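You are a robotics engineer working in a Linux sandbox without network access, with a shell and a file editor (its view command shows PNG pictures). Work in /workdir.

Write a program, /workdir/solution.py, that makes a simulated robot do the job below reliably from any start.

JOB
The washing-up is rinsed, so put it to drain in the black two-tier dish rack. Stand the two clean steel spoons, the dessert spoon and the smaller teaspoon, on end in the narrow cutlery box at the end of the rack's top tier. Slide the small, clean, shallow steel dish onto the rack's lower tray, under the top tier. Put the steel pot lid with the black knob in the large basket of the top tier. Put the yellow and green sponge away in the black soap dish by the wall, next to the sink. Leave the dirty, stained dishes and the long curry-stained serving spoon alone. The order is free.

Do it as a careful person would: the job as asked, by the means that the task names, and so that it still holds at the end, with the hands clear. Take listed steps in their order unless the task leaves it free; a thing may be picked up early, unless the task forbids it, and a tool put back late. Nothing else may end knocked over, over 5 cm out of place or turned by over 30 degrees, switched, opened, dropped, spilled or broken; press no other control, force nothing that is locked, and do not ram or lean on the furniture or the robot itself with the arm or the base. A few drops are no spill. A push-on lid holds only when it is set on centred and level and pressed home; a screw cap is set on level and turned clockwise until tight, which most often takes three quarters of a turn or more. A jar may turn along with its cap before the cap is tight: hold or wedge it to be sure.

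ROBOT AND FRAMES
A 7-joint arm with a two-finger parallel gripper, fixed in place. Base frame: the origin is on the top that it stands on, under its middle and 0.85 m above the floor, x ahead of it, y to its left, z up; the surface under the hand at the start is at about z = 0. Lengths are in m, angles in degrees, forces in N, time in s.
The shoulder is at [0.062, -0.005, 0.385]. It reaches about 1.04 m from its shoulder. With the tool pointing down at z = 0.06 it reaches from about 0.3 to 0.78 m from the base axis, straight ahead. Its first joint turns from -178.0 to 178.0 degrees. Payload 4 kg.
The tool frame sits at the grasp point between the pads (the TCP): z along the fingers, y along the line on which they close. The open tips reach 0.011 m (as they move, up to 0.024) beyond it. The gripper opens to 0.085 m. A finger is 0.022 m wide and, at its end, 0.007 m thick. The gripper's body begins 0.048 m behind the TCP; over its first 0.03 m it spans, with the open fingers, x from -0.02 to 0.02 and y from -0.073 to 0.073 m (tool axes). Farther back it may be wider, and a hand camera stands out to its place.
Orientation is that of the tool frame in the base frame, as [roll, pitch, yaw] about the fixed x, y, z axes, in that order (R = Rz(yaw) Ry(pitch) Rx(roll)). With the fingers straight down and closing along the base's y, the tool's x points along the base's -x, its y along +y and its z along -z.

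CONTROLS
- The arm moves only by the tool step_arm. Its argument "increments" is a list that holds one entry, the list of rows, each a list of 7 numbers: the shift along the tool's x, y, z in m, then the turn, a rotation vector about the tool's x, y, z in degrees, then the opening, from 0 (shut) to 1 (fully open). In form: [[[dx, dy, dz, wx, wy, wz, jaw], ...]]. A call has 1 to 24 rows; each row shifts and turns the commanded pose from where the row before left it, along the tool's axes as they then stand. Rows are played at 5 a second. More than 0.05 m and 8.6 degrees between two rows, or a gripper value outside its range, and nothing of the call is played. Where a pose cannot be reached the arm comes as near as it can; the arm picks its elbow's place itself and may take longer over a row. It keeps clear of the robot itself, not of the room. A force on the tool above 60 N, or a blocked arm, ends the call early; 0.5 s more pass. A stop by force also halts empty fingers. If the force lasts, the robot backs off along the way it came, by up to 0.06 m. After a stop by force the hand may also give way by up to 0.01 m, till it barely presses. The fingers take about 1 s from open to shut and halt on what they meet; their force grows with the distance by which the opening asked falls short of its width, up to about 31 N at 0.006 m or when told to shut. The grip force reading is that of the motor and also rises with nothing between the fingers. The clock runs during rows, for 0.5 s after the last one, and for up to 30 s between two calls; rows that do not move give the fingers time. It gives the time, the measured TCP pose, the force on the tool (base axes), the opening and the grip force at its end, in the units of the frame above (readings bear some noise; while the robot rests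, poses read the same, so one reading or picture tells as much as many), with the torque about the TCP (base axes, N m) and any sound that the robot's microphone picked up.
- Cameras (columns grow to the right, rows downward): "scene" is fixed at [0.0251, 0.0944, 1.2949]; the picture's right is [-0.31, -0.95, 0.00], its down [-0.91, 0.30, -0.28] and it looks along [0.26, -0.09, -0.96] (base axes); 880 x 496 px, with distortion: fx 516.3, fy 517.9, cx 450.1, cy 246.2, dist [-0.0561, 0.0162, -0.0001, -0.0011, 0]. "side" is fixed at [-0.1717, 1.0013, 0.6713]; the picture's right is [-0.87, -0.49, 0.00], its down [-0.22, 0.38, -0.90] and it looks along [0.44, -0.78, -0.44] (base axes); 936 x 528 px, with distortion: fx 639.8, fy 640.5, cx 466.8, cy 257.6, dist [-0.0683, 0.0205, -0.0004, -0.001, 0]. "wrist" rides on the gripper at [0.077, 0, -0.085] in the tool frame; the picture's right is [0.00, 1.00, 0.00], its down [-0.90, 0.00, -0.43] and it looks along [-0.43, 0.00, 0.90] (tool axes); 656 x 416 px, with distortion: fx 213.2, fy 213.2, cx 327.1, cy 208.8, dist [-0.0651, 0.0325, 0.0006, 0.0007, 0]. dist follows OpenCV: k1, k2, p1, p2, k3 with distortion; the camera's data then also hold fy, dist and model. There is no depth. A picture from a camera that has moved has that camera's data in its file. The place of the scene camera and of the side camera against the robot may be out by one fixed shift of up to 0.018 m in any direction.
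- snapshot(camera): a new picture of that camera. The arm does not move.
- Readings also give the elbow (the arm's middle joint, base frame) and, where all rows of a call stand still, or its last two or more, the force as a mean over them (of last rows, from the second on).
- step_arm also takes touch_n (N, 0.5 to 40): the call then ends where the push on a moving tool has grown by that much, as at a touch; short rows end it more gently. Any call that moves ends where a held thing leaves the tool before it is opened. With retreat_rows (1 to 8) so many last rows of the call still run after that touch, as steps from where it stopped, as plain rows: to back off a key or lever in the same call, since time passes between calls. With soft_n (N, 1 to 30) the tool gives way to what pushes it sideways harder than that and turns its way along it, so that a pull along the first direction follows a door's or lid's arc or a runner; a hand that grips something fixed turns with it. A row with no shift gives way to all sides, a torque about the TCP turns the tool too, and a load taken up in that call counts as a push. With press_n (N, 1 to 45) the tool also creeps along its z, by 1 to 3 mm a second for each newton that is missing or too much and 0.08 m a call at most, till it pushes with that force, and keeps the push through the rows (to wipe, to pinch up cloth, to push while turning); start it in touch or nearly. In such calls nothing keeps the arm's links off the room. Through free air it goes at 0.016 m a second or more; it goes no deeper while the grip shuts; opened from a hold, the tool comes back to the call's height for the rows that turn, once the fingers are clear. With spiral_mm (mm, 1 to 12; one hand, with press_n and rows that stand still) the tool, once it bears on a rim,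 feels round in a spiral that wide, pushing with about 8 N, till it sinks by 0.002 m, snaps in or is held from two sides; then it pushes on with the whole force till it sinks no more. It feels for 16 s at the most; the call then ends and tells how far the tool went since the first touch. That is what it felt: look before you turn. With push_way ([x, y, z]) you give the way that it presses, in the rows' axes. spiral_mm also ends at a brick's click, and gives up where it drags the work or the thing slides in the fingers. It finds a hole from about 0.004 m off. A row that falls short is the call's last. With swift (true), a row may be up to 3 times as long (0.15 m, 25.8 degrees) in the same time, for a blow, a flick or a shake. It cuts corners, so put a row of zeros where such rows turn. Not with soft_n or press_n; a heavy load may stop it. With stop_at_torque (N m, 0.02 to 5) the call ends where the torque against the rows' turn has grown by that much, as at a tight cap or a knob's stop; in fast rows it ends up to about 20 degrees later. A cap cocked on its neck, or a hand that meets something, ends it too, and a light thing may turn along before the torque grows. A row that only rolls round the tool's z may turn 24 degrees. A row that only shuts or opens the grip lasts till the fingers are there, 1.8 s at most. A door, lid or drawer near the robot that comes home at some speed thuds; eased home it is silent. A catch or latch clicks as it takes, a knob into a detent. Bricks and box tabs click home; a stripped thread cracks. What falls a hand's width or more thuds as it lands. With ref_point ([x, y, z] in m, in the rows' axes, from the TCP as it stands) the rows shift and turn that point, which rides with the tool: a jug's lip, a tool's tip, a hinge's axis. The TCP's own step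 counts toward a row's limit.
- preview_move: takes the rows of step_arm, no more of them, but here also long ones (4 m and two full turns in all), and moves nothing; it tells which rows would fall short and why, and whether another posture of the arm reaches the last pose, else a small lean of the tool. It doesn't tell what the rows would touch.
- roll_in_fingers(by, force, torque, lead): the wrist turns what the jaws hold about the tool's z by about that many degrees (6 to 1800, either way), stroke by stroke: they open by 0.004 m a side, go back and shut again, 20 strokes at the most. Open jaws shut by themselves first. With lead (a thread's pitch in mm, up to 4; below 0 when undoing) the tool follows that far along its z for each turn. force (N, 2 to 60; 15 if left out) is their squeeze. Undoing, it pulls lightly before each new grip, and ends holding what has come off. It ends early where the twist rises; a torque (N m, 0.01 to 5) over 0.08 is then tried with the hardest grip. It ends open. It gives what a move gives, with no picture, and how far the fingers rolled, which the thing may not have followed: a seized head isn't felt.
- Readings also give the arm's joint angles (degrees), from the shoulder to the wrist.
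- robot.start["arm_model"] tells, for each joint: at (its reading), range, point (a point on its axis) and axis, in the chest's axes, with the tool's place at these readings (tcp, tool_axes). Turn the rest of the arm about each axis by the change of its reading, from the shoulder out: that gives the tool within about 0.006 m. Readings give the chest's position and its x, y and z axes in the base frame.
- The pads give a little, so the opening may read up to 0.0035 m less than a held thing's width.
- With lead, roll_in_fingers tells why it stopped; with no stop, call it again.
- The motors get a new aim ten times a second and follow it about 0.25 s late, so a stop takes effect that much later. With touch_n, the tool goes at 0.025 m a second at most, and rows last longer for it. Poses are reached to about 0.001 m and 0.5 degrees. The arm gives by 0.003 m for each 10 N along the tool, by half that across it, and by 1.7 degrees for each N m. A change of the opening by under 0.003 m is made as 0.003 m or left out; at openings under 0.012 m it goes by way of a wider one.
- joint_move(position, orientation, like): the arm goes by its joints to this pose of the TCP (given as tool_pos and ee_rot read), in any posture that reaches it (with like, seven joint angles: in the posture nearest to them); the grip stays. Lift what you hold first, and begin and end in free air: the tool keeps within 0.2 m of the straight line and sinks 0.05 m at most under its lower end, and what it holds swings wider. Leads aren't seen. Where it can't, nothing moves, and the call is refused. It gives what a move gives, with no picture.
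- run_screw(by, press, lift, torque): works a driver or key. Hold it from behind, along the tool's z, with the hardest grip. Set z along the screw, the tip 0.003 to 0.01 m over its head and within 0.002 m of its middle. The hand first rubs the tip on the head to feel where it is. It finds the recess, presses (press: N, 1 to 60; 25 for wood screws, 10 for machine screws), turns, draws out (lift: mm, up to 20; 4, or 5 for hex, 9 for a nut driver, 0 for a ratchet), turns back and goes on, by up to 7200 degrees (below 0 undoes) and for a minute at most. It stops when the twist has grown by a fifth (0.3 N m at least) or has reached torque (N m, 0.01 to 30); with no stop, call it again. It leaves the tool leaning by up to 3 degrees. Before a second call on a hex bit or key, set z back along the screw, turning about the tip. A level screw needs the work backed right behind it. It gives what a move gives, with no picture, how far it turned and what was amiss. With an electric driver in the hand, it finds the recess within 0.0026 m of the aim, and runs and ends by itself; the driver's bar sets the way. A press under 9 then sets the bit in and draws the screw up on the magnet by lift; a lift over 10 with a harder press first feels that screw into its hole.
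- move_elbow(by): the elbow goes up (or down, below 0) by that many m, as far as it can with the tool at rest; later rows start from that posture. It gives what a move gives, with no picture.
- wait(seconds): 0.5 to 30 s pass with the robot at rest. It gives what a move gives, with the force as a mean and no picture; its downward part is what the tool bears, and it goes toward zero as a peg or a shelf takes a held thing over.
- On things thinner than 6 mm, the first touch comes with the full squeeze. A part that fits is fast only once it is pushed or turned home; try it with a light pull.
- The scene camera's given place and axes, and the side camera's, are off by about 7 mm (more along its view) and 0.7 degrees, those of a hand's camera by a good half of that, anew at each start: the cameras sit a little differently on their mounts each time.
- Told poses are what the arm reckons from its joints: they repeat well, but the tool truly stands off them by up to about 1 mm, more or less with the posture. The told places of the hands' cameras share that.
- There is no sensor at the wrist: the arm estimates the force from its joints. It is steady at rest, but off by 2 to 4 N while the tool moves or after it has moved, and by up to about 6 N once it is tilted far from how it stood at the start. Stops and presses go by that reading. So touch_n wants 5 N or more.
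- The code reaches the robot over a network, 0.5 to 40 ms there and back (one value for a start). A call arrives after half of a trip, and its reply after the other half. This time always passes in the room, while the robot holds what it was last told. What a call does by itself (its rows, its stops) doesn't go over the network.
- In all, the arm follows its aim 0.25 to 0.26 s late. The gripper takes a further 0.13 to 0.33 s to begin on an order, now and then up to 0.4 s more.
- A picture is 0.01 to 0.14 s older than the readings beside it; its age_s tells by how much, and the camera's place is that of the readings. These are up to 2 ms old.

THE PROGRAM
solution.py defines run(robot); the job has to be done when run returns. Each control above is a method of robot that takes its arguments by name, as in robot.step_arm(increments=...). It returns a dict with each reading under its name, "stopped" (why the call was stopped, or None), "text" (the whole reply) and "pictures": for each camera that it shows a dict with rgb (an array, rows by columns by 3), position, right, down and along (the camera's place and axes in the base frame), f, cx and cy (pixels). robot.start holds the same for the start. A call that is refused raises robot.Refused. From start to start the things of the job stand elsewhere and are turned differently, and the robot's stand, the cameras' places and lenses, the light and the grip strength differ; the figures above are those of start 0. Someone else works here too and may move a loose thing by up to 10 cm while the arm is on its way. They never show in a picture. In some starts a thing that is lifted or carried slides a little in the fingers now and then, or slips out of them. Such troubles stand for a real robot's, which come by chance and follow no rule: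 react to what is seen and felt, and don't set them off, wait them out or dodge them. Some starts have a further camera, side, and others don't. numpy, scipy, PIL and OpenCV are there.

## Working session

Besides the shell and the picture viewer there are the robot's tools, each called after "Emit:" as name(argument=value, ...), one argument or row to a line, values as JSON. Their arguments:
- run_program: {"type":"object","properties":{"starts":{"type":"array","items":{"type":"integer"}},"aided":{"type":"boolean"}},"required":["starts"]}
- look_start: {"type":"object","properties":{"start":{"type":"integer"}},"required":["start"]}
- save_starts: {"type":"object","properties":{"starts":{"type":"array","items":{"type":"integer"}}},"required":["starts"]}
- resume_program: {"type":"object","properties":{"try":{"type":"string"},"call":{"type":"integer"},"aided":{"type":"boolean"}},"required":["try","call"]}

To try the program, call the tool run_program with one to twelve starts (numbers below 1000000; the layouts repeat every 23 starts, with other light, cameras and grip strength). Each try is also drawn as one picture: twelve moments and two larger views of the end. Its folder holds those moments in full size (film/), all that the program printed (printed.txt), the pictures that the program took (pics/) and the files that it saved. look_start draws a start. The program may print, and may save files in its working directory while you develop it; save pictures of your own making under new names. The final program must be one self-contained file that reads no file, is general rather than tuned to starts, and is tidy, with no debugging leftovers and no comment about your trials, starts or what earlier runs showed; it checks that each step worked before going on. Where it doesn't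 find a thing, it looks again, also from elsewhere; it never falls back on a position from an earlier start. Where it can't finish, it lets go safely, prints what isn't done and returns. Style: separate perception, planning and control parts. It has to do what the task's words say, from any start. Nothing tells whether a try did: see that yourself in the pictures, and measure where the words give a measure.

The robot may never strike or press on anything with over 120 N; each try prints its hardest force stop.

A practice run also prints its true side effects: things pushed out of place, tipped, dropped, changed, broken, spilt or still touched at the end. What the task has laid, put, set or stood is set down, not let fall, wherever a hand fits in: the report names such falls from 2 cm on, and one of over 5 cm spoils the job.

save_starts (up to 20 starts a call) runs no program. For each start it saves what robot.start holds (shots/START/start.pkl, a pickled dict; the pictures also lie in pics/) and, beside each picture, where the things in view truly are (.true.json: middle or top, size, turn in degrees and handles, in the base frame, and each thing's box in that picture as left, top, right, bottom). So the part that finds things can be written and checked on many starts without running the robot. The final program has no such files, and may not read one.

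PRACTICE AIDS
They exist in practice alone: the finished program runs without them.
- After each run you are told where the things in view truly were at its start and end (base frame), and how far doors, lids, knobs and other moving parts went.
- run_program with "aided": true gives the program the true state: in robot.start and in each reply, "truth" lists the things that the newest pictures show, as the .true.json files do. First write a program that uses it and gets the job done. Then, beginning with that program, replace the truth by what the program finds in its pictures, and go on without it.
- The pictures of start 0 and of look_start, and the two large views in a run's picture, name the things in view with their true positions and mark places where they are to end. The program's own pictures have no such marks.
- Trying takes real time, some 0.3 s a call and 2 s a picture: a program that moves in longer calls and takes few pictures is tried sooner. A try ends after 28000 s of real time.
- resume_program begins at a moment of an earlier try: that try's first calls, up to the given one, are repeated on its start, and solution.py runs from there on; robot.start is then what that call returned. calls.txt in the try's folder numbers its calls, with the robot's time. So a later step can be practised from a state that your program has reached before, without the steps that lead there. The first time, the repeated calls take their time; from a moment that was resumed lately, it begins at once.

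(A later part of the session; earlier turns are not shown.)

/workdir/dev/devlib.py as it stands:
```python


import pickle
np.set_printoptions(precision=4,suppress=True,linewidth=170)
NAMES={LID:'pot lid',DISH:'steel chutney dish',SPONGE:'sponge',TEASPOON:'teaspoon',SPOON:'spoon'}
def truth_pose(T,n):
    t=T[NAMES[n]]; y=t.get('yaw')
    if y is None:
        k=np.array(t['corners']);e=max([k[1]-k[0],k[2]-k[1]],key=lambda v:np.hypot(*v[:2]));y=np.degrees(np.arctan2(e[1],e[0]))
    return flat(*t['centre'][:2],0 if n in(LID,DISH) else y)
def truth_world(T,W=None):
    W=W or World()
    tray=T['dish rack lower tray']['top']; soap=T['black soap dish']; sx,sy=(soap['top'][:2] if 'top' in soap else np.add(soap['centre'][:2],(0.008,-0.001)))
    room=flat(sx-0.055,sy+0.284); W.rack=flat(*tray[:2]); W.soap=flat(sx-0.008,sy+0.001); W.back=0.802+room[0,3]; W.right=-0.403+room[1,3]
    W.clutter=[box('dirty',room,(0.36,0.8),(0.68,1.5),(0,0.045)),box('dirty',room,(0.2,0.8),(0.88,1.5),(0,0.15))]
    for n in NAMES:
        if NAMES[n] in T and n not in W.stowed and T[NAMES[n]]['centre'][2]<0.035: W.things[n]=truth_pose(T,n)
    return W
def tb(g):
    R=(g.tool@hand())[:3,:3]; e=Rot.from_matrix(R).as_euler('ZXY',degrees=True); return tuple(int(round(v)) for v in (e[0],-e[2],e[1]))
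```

```bash
cd /workdir; ls -la dev/src dev/p; wc -l dev/src/*; cat dev/mk.sh; cat dev/src/00_head.py
```

```text
dev/p:
total 60
drwxr-xr-x 2 agent agent 4096 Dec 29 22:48 .
drwxr-xr-x 5 agent agent 4096 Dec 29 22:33 ..
-rw-r--r-- 1 agent agent  311 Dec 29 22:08 a.py
-rw-r--r-- 1 agent agent  397 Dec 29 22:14 b.py
-rw-r--r-- 1 agent agent  572 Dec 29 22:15 c.py
-rw-r--r-- 1 agent agent  957 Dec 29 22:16 d.py
-rw-r--r-- 1 agent agent 1865 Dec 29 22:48 dg.py
-rw-r--r-- 1 agent agent  757 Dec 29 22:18 e.py
-rw-r--r-- 1 agent agent  680 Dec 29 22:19 f.py
-rw-r--r-- 1 agent agent 2336 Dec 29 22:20 g.py
-rw-r--r-- 1 agent agent  918 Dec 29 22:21 h.py
-rw-r--r-- 1 agent agent  948 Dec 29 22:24 i.py
-rw-r--r-- 1 agent agent 1250 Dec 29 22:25 j.py
-rw-r--r-- 1 agent agent  683 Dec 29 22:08 lib.py
-rw-r--r-- 1 agent agent 1195 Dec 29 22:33 plan.py

dev/src:
total 80
drwxr-xr-x 2 agent agent  4096 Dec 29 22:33 .
drwxr-xr-x 5 agent agent  4096 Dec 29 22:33 ..
-rw-r--r-- 1 agent agent  5076 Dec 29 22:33 00_head.py
-rw-r--r-- 1 agent agent 12234 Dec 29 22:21 10_view.py
-rw-r--r-- 1 agent agent  7405 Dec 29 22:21 12_things.py
-rw-r--r-- 1 agent agent  6935 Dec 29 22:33 20_kin.py
-rw-r--r-- 1 agent agent  7803 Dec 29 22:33 22_plan.py
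-rw-r--r-- 1 agent agent  5007 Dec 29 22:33 24_task.py
-rw-r--r-- 1 agent agent 15570 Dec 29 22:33 26_moves.py
-rw-r--r-- 1 agent agent  3894 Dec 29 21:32 30_arm.py
  118 dev/src/00_head.py
  227 dev/src/10_view.py
  151 dev/src/12_things.py
  137 dev/src/20_kin.py
  143 dev/src/22_plan.py
  105 dev/src/24_task.py
  291 dev/src/26_moves.py
   89 dev/src/30_arm.py
 1261 total
#!/bin/bash
cd /workdir; cat dev/src/00_head.py dev/src/2*.py dev/src/30_arm.py dev/devlib.py "$@" > solution.py
"""Puts the rinsed washing-up in the dish rack and the sponge in the soap dish.

Perception finds the furniture and the things with the hand's camera, planning chooses grasps and
collision-free motions, and control carries them out and checks each step.
Lengths are in metres and poses are 4 x 4 matrices in the base frame.
"""
import itertools
from dataclasses import dataclass, field, replace

import cv2
import numpy as np
from scipy.spatial.transform import Rotation as Rot

# Geometry ---------------------------------------------------------------------------------------

X, Y, Z = np.eye(3)


def unit(v):
    v = np.asarray(v, float)
    return v / np.maximum(np.linalg.norm(v, axis=-1, keepdims=True), 1e-12)


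def spin(axis, angle):
    """Rotation matrices about a unit axis by angles in radians (any batch shape)."""
    x, y, z = axis
    k = np.array([[0, -z, y], [z, 0, -x], [-y, x, 0]], float)
    a = np.asarray(angle, float)[..., None, None]
    return np.eye(3) + np.sin(a) * k + (1 - np.cos(a)) * (k @ k)


def frame(position=(0, 0, 0), rotation=np.eye(3)):
    pose = np.eye(4)
    pose[:3, :3], pose[:3, 3] = rotation, position
    return pose


def shift(x=0.0, y=0.0, z=0.0):
    return frame((x, y, z))


def turn(axis, degrees):
    return frame(rotation=spin(axis, np.radians(degrees)))


def flat(x, y, yaw=0.0, z=0.0):
    """The pose of a thing that stands level."""
    return shift(x, y, z) @ turn(Z, yaw)


def yaw_of(pose):
    return np.degrees(np.arctan2(pose[1, 0], pose[0, 0]))


def wrapped(degrees):
    return (degrees + 180) % 360 - 180


def place(pose, points):
    """Points given in a pose's own axes, in the base frame."""
    return np.asarray(points, float) @ pose[:3, :3].T + pose[:3, 3]


def hand(heading=0.0, tilt=0.0, bank=0.0):
    """The tool's orientation, in degrees. The camera looks toward the heading. A positive tilt swings
    the fingers from straight down toward the heading (camera below), a positive bank to its left."""
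    return turn(Z, heading) @ turn(X, bank) @ turn(Y, -tilt) @ np.diag([-1.0, 1.0, -1.0, 1.0])


def between(a, b, step=0.01, degrees=3.0):
    """Evenly spaced poses on the straight way from a to b, without a."""
    move, twist = b[:3, 3] - a[:3, 3], Rot.from_matrix(a[:3, :3].T @ b[:3, :3]).as_rotvec()
    count = int(np.ceil(max(np.linalg.norm(move) / step, np.degrees(np.linalg.norm(twist)) / degrees, 1) - 1e-6))
    return [frame(a[:3, 3] + t * move, a[:3, :3] @ Rot.from_rotvec(t * twist).as_matrix())
            for t in np.arange(1, count + 1) / count]


def through(poses, step=0.01, degrees=3.0):
    """Evenly spaced poses on the straight ways through some poses."""
    return [poses[0]] + [pose for a, b in zip(poses, poses[1:]) for pose in between(a, b, step, degrees)]


def raised(pose, by):
    return shift(z=by) @ pose


inv = np.linalg.inv


# What the things look like ------------------------------------------------------------------------

LID, DISH, SPONGE, TEASPOON, SPOON = "pot lid", "steel dish", "sponge", "teaspoon", "dessert spoon"
LID_RADIUS, LID_HEIGHT, KNOB_RADIUS, KNOB_LEVEL = 0.106, 0.056, 0.018, 0.049
DISH_RADIUS, DISH_HEIGHT = 0.046, 0.03
SPONGE_SIZE = (0.09, 0.06, 0.032)
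SPOON_LENGTH = {TEASPOON: 0.14, SPOON: 0.189}
# Stations along a spoon from the handle's end to the bowl's tip: place, half width and height, in lengths.
SPOON_SHAPE = np.array([[-0.494, 0.018, 0.008], [-0.48, 0.029, 0.008], [-0.42, 0.031, 0.008], [-0.3, 0.028, 0.016],
                        [-0.13, 0.022, 0.048], [0.0, 0.018, 0.069], [0.135, 0.017, 0.09], [0.185, 0.03, 0.08],
                        [0.226, 0.08, 0.072], [0.265, 0.1, 0.069], [0.306, 0.106, 0.068], [0.386, 0.098, 0.068],
                        [0.456, 0.066, 0.07], [0.49, 0.038, 0.072], [0.504, 0.008, 0.073]])
# How a spoon can come to rest: hollow side up, rolled to either side, or upside down.
SPOON_RESTS = {name: [np.eye(4), turn(X, 17), turn(X, -17), shift(z=0.105 * length) @ turn(Y, 4) @ turn(X, 180)]
               for name, length in SPOON_LENGTH.items()}
# The rack, in its own frame: x from its open front to its back, y toward the cutlery box.
RACK, SOAP_DISH = "dish rack", "soap dish"
RACK_HALF, RACK_TOP, TIER_FLOOR, TRAY_FLOOR, RIB_TOP = (0.1455, 0.2455), 0.273, 0.179, 0.033, 0.217
DIVIDER, DIVIDER_TOP, BOX_END, BASKET_MIDDLE = 0.13, 0.2704, 0.229, -0.048
# The rim of the fish-shaped soap dish, whose tail points along its x, and the scouring pad in it.
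SOAP_RIM = [(0.146, 0.032), (0.118, 0.055), (0.075, 0.078), (0.03, 0.093), (-0.01, 0.097), (-0.055, 0.088),
            (-0.095, 0.06), (-0.123, 0.025), (-0.155, -0.045), (-0.125, -0.078), (-0.065, -0.093), (0, -0.096),
            (0.065, -0.093), (0.118, -0.078), (0.154, -0.06), (0.143, -0.035), (0.138, -0.003)]
SOAP_TOP, SOAP_PAD = 0.05, flat(0.042, -0.006, 8, 0.016)


def spoon_point(name, along):
    """The point of a spoon's shaft or rim that lies so many lengths from its middle toward its tip."""
    return SPOON_LENGTH[name] * np.array([along, 0, np.interp(along, SPOON_SHAPE[:, 0], SPOON_SHAPE[:, 2])])
```

```bash
cd /workdir; cat dev/src/20_kin.py dev/src/22_plan.py
```

```text
# Planning: the arm and the room -------------------------------------------------------------------

FULL_OPENING = 0.085
CAMERA_SPOT = np.array([0.077, 0, -0.085])


class Kinematics:
    """Forward and inverse kinematics from the robot's own arm model. Joint angles are in radians."""

    def __init__(self, start):
        model, chest = start["arm_model"], np.array(start["chest position"], float)
        points, axes = np.array(model["point"]) + chest, unit(model["axis"])
        tcp, tool = np.array(model["tcp"]) + chest, np.array(model["tool_axes"]).T
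        for j in range(6, -1, -1):
            back = spin(axes[j], -np.radians(model["at"][j]))
            points[j + 1:] = (points[j + 1:] - points[j]) @ back.T + points[j]
            axes[j + 1:] = axes[j + 1:] @ back.T
            tcp, tool = back @ (tcp - points[j]) + points[j], back @ tool
        self.axes, self.tool = np.round(axes), np.round(tool)
        self.points = np.vstack([points, tcp])
        self.limits = np.radians(model["range"])
        self.shoulder = np.array([points[0, 0], points[0, 1], points[1, 2]])
        self.upper, self.fore = points[3, 2] - points[1, 2], points[5, 2] - points[3, 2]
        self.wrist = tcp[2] - points[5, 2]

    def forward(self, q):
        """Joint points followed by the TCP (n, 8, 3), joint axes (n, 7, 3) and tool rotations (n, 3, 3)."""
        q = np.atleast_2d(q)
        link = np.broadcast_to(np.eye(3), (len(q), 3, 3))
        points, axes = [np.broadcast_to(self.points[0], (len(q), 3))], []
        for j in range(7):
            axes.append(link @ self.axes[j])
            link = link @ spin(self.axes[j], q[:, j])
            points.append(points[-1] + link @ (self.points[j + 1] - self.points[j]))
        return np.stack(points, 1), np.stack(axes, 1), link @ self.tool

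    def pose(self, q):
        points, _, tool = self.forward(q)
        return frame(points[0, 7], tool[0])

    def follow(self, q, pose, steps=2):
        """The postures that the least joint motion leads to from q, and how far each misses the pose."""
        q = np.array(np.atleast_2d(q), float)
        for step in range(steps + 1):
            points, axes, tool = self.forward(q)
            twist = Rot.from_matrix(pose[:3, :3] @ tool.transpose(0, 2, 1)).as_rotvec()
            error = np.hstack([pose[:3, 3] - points[:, 7], 0.3 * twist])
            if step < steps:
                jac = np.concatenate([np.cross(axes, points[:, 7:] - points[:, :7]), 0.3 * axes], 2)
                gram = jac.transpose(0, 2, 1) @ jac + 1e-5 * np.eye(6)
                q += (jac @ np.linalg.solve(gram, error[..., None]))[..., 0]
        return q, np.linalg.norm(error, axis=1)

    def slack(self, q):
        """The distance to the nearest joint limit."""
        return np.minimum(q - self.limits[:, 0], self.limits[:, 1] - q).min(-1)

    def postures(self, pose):
        """Postures that reach a pose, for a range of elbow swivels; the wrist always bends the same way."""
        reach = pose[:3, 3] - self.wrist * pose[:3, 2] - self.shoulder
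        span = np.linalg.norm(reach)
        bend = (span ** 2 - self.upper ** 2 - self.fore ** 2) / (2 * self.upper * self.fore)
        if abs(bend) >= 1:
            return np.zeros((0, 7))
        along, line = (span ** 2 + self.upper ** 2 - self.fore ** 2) / (2 * span), reach / span
        aside = spin(line, np.radians(np.arange(-63, 64, 7))) @ unit(Z - line[2] * line)
        elbow = along * line + np.sqrt(self.upper ** 2 - along ** 2) * aside
        q = np.zeros((len(elbow), 7))
        ahead = np.where(elbow[:, :2] @ line[:2] < 0, -1, 1)
        q[:, 0] = np.arctan2(ahead * elbow[:, 1], ahead * elbow[:, 0])
        q[:, 1] = ahead * np.arccos(np.clip(elbow[:, 2] / self.upper, -1, 1))
        link = spin(self.axes[0], q[:, 0]) @ spin(self.axes[1], q[:, 1])
        fore = np.einsum("nji,nj->ni", link, reach - elbow)
        q[:, 2], q[:, 3] = -np.arctan2(fore[:, 1], fore[:, 0]), np.arccos(bend)
        link = link @ spin(self.axes[2], q[:, 2]) @ spin(self.axes[3], q[:, 3])
        rest = link.transpose(0, 2, 1) @ pose[:3, :3] @ self.tool.T
        q[:, 4] = -np.arctan2(rest[:, 1, 2], rest[:, 0, 2])
        q[:, 5] = np.arccos(np.clip(rest[:, 2, 2], -1, 1))
        q[:, 6] = -np.arctan2(rest[:, 2, 1], -rest[:, 2, 0])
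        q, miss = self.follow(q, pose, steps=3)
        return q[(miss < 0.001) & (self.slack(q) > 0)]


def fingertip(opening):
    """How far the fingertips reach beyond the TCP."""
    return np.interp(opening, [0, 0.026, 0.045, 0.065, 0.085], [0.024, 0.0238, 0.0215, 0.0175, 0.011])


def hand_spheres(opening):
    """Spheres (x, y, z, radius) in the tool frame: those that fill the pads, and the rest of the hand."""
    tip, half = fingertip(opening), opening / 2
    pads = [(x, side * (half + 0.0035), tip - back, 0.0035)
            for x in (-0.0078, 0.0078) for side in (-1, 1) for back in (0.003, 0.017, 0.031)]
    knuckle, hinge = np.array([half + 0.014, tip - 0.047]), np.array([0.051 + opening / 8, -0.068])
    body = [(x, side * y, z, 0.012) for x in (-0.008, 0.008) for side in (-1, 1)
            for y, z in np.linspace(knuckle, hinge, 4)]
    body += [(0, y, -0.078, 0.02) for y in (-0.025, 0, 0.025)]
    body += [(0.026 * np.cos(a), 0.026 * np.sin(a), -0.099, 0.013) for a in np.arange(8) * np.pi / 4]
    body += [(0, 0, z, 0.04) for z in np.arange(-0.125, -0.26, -0.025)]
    body += [(-0.048, y, z, 0.012) for y in (-0.007, 0.007) for z in (-0.093, -0.105, -0.118)]
    body += [(0.083, 0, -0.098, 0.02), (0.053, 0, -0.11, 0.012)]
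    body += [(0.062, y, -0.153, 0.019) for y in (-0.031, -0.01, 0.01, 0.031)]
    return np.array(pads), np.array(body)


@dataclass
class Solid:
    """An upright box with rounded corners: its footprint is half +- (x, y), widened by a radius."""
    name: str
    pose: np.ndarray
    half: tuple
    bottom: float
    top: float
    radius: float = 0.0


def box(name, pose, xs, ys, zs):
    centre = pose @ shift(np.mean(xs), np.mean(ys))
    return Solid(name, centre, (np.ptp(xs) / 2, np.ptp(ys) / 2), min(zs), max(zs))


def drum(name, centre, radius, bottom, top):
    return Solid(name, flat(*centre[:2]), (0, 0), bottom, top, radius)


def distance(solids, points):
    """Signed distances (solid, point) from points to solids."""
    rows = np.array([[*s.pose[:2, 3], *s.pose[:2, 0], *s.half, s.bottom, s.top, s.radius] for s in solids])
    cx, cy, cos, sin, half_x, half_y, bottom, top, radius = rows.T[:, :, None].astype(np.float32)
    x, y, z = np.asarray(points, np.float32).reshape(-1, 3).T
    u = np.abs((x - cx) * cos + (y - cy) * sin) - half_x
    v = np.abs((y - cy) * cos - (x - cx) * sin) - half_y
    side = np.hypot(np.maximum(u, 0), np.maximum(v, 0)) + np.minimum(np.maximum(u, v), 0) - radius
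    height = np.maximum(bottom - z, z - top)
    return np.hypot(np.maximum(side, 0), np.maximum(height, 0)) + np.minimum(np.maximum(side, height), 0)


class Planner:
    """Checks postures against the solids of the room, and finds ways between them."""
    LIMIT_SLACK = np.radians(3)
    ARM_MARGIN = 0.015
    FREE_MARGIN = 0.025
    WEIGHTS = np.array([1, 1, 0.8, 0.8, 0.5, 0.5, 0.3])
    OWN_PARTS = [box("plate", np.eye(4), (-0.11, 0.135), (-0.15, 0.225), (0, 0.1)),
                 drum("pole", (-0.05, 0.165), 0.05, 0, 1.5)]
    COLUMN = drum("column", (0.06, 0), 0.07, 0, 0.45)

    def __init__(self, kinematics):
        self.kin = kinematics
        self.solids = []

    def spheres_gap(self, centres, radii, solids):
        """The least gap between each set of spheres (n, k, 3) and the solids."""
        low, high = centres.min((0, 1)), centres.max((0, 1))
        reach = distance(solids, (low + high) / 2)[:, 0] - np.linalg.norm(high - low) / 2 - radii.max()
        near = [solid for solid, gap in zip(solids, reach) if gap < 0.08]
        if not near:
            return np.full(len(centres), 0.08)
        gaps = distance(near, centres).min(0).reshape(centres.shape[:2]) - radii
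        return np.minimum(gaps.min(1), 0.08)

    def hand_gap(self, poses, spheres, skip=()):
        """The gap between spheres that ride on the tool and the room, at each pose."""
        if not len(spheres):
            return np.full(len(poses), 0.08)
        poses = np.asarray(poses)
        centres = spheres[:, :3] @ poses[:, :3, :3].transpose(0, 2, 1) + poses[:, None, :3, 3]
        solids = [s for s in self.solids if s.name not in skip] + self.OWN_PARTS + [self.COLUMN]
        return self.spheres_gap(centres, spheres[:, 3], solids)

    def arm_gap(self, q):
        """The gap between the arm's links and the room, less the margin that they must keep."""
        points = self.kin.forward(q)[0]
        shoulder, elbow, wrist = points[:, 1:2], points[:, 3:4], points[:, 5:6]
        t = np.linspace(0.2, 1, 6)[:, None]
        centres = np.concatenate([shoulder + t * (elbow - shoulder), elbow + t * (wrist - elbow)], 1)
        radii = np.array([0.055] * 5 + [0.075] + [0.055] * 5 + [0.058])
        return self.spheres_gap(centres, radii, self.solids + self.OWN_PARTS) - self.ARM_MARGIN

    def freedom(self, q, opening):
        """Positive for postures in which the arm and the empty hand are well clear of everything."""
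        points, _, tool = self.kin.forward(q)
        poses = np.concatenate([tool, points[:, 7, :, None]], 2)
        return np.minimum(self.arm_gap(q), self.hand_gap(poses, np.vstack(hand_spheres(opening))) - self.FREE_MARGIN)

    def straight(self, q, poses, slack=LIMIT_SLACK):
        """Follows straight tool moves through the poses from each posture in q. Returns the postures
        that manage it within the limits and clear of the room, and how cramped they get, from 0 to 1."""
        first = last = np.atleast_2d(q)
        cramp = np.zeros(len(first))
        for pose in through(poses, 0.04, 8):
            if not len(first):
                break
            moved, miss = self.kin.follow(last, pose)
            spare, gap = np.minimum(self.kin.slack(moved), moved[:, 5]), self.arm_gap(moved)
            good = (miss < 0.002) & (spare > slack) & (gap > -0.005) & (np.abs(moved - last).max(1) < 0.45)
            cramp = np.max([cramp, 1 - spare / 0.3, 1 - gap / 0.03], 0)
            first, last, cramp = first[good], moved[good], cramp[good]
        return first, cramp

    def entries(self, start, poses):
        """Postures at the first pose from which the tool can go straight through the rest, and their costs:
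        for joint travel from the start, a swivelled elbow and being cramped. The cheapest come first."""
        q, cramp = self.straight(self.kin.postures(poses[0]), poses)
        cost = 0.1 * np.abs(q - start) @ self.WEIGHTS + 0.3 * np.abs(q[:, 2]) + 1.5 * cramp ** 2
        return q[np.argsort(cost)], np.sort(cost)

    def route(self, start, goal, opening, seed=0):
        """Postures to pass on a free way from start to goal, straight in joint space; None if there is none."""
        rng = np.random.default_rng(seed)
        ends = np.array([start, goal])
        gap_at_ends = self.freedom(ends, opening) - 0.002

        def advance(a, b):
            """Whether the way from a to b is free, and the farthest posture on it that is well clear."""
            q = np.linspace(a, b, int(np.abs(b - a).max() / 0.035) + 2)
            from_ends = np.abs(q[:, None] - ends).max(2)
            need = np.minimum((gap_at_ends + 0.04 * np.maximum(from_ends - 0.2, 0)).min(1), 0)
            for first in range(0, len(q), 16):
                bad = np.flatnonzero(self.freedom(q[first:first + 16], opening) < need[first:first + 16])
                if len(bad):
                    return False, q[max(first + bad[0] - 2, 0)]
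            return True, b

        def grow():
            """Grows a tree from each end toward random stopovers until the trees meet."""
            trees = [[[start]], [[goal]]]
            for count in range(400):
                target = self.stopover(start, goal, rng)
                for turn_of_tree in (0, 1):
                    tree = trees[(count + turn_of_tree) % 2]
                    branch = min(tree, key=lambda way: np.linalg.norm((way[-1] - target) * self.WEIGHTS))
                    arrived, target = advance(branch[-1], target)
                    if np.abs(target - branch[-1]).max() > 0.02 or arrived:
                        tree.append(branch + [target])
                    elif not turn_of_tree:
                        break
                    if arrived and turn_of_tree:
                        return trees[0][-1] + trees[1][-1][-2::-1]
            return None

        def shorten(way):
            for _ in range(25):
                i = rng.integers(1, len(way) - 1)
                middle = way[i] + rng.uniform(0.2, 0.7) * ((way[i - 1] + way[i + 1]) / 2 - way[i])
                if len(way) > 3 and advance(way[i - 1], way[i + 1])[0]:
                    del way[i]
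                elif advance(way[i - 1], middle)[0] and advance(way[i + 1], middle)[0]:
                    way[i] = middle
            return way

        if advance(start, goal)[0]:
            return [goal]
        first = grow()
        if first is None:
            return None
        ways = [shorten(way) for way in (first, grow(), grow()) if way]
        return min(ways, key=lambda way: np.abs(np.diff(way, axis=0) * self.WEIGHTS).sum() + 0.3 * len(way))[1:]

    def stopover(self, start, goal, rng):
        """A random posture above one of the ends or between them, with the tool raised and drawn in."""
        t = np.clip(rng.uniform(-0.5, 1.5), 0, 1)
        q = start + t * (goal - start)
        pose = self.kin.pose(q)
        outward = spin(Z, rng.normal(0, 0.35)) @ unit((pose[:3, 3] - self.kin.shoulder) * [1, 1, 0])
        spot = self.kin.shoulder * [1, 1, 0] + rng.uniform(0.28, 0.55) * outward + rng.uniform(0.2, 0.52) * Z
        part = min(rng.uniform(0.2, 1.4), 1)
        aim = frame(pose[:3, 3] + part * (spot - pose[:3, 3] + rng.normal(0, 0.04, 3)), pose[:3, :3])
        if 0 < t < 1 and rng.random() < 0.6:
            side = self.kin.pose(start if rng.random() < 0.5 else goal)[:3, :3]
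            twist = Rot.from_matrix(pose[:3, :3] @ side.T).as_quat()
            aim[:3, :3] = Rot.from_quat(twist * [0, 0, 1, 1] + [0, 0, 0, 1e-9]).as_matrix() @ side
        elif rng.random() < 0.6:
            downward = part * rng.random() * np.cross(pose[:3, 2], -Z) + part * rng.normal(0, 0.4) * Z
            aim[:3, :3] = Rot.from_rotvec(downward).as_matrix() @ pose[:3, :3]
        for pose in between(pose, aim, step=0.07, degrees=15):
            q = self.kin.follow(q, pose, steps=1)[0]
        return np.clip(q[0], self.kin.limits[:, 0] + self.LIMIT_SLACK, self.kin.limits[:, 1] - self.LIMIT_SLACK)
```

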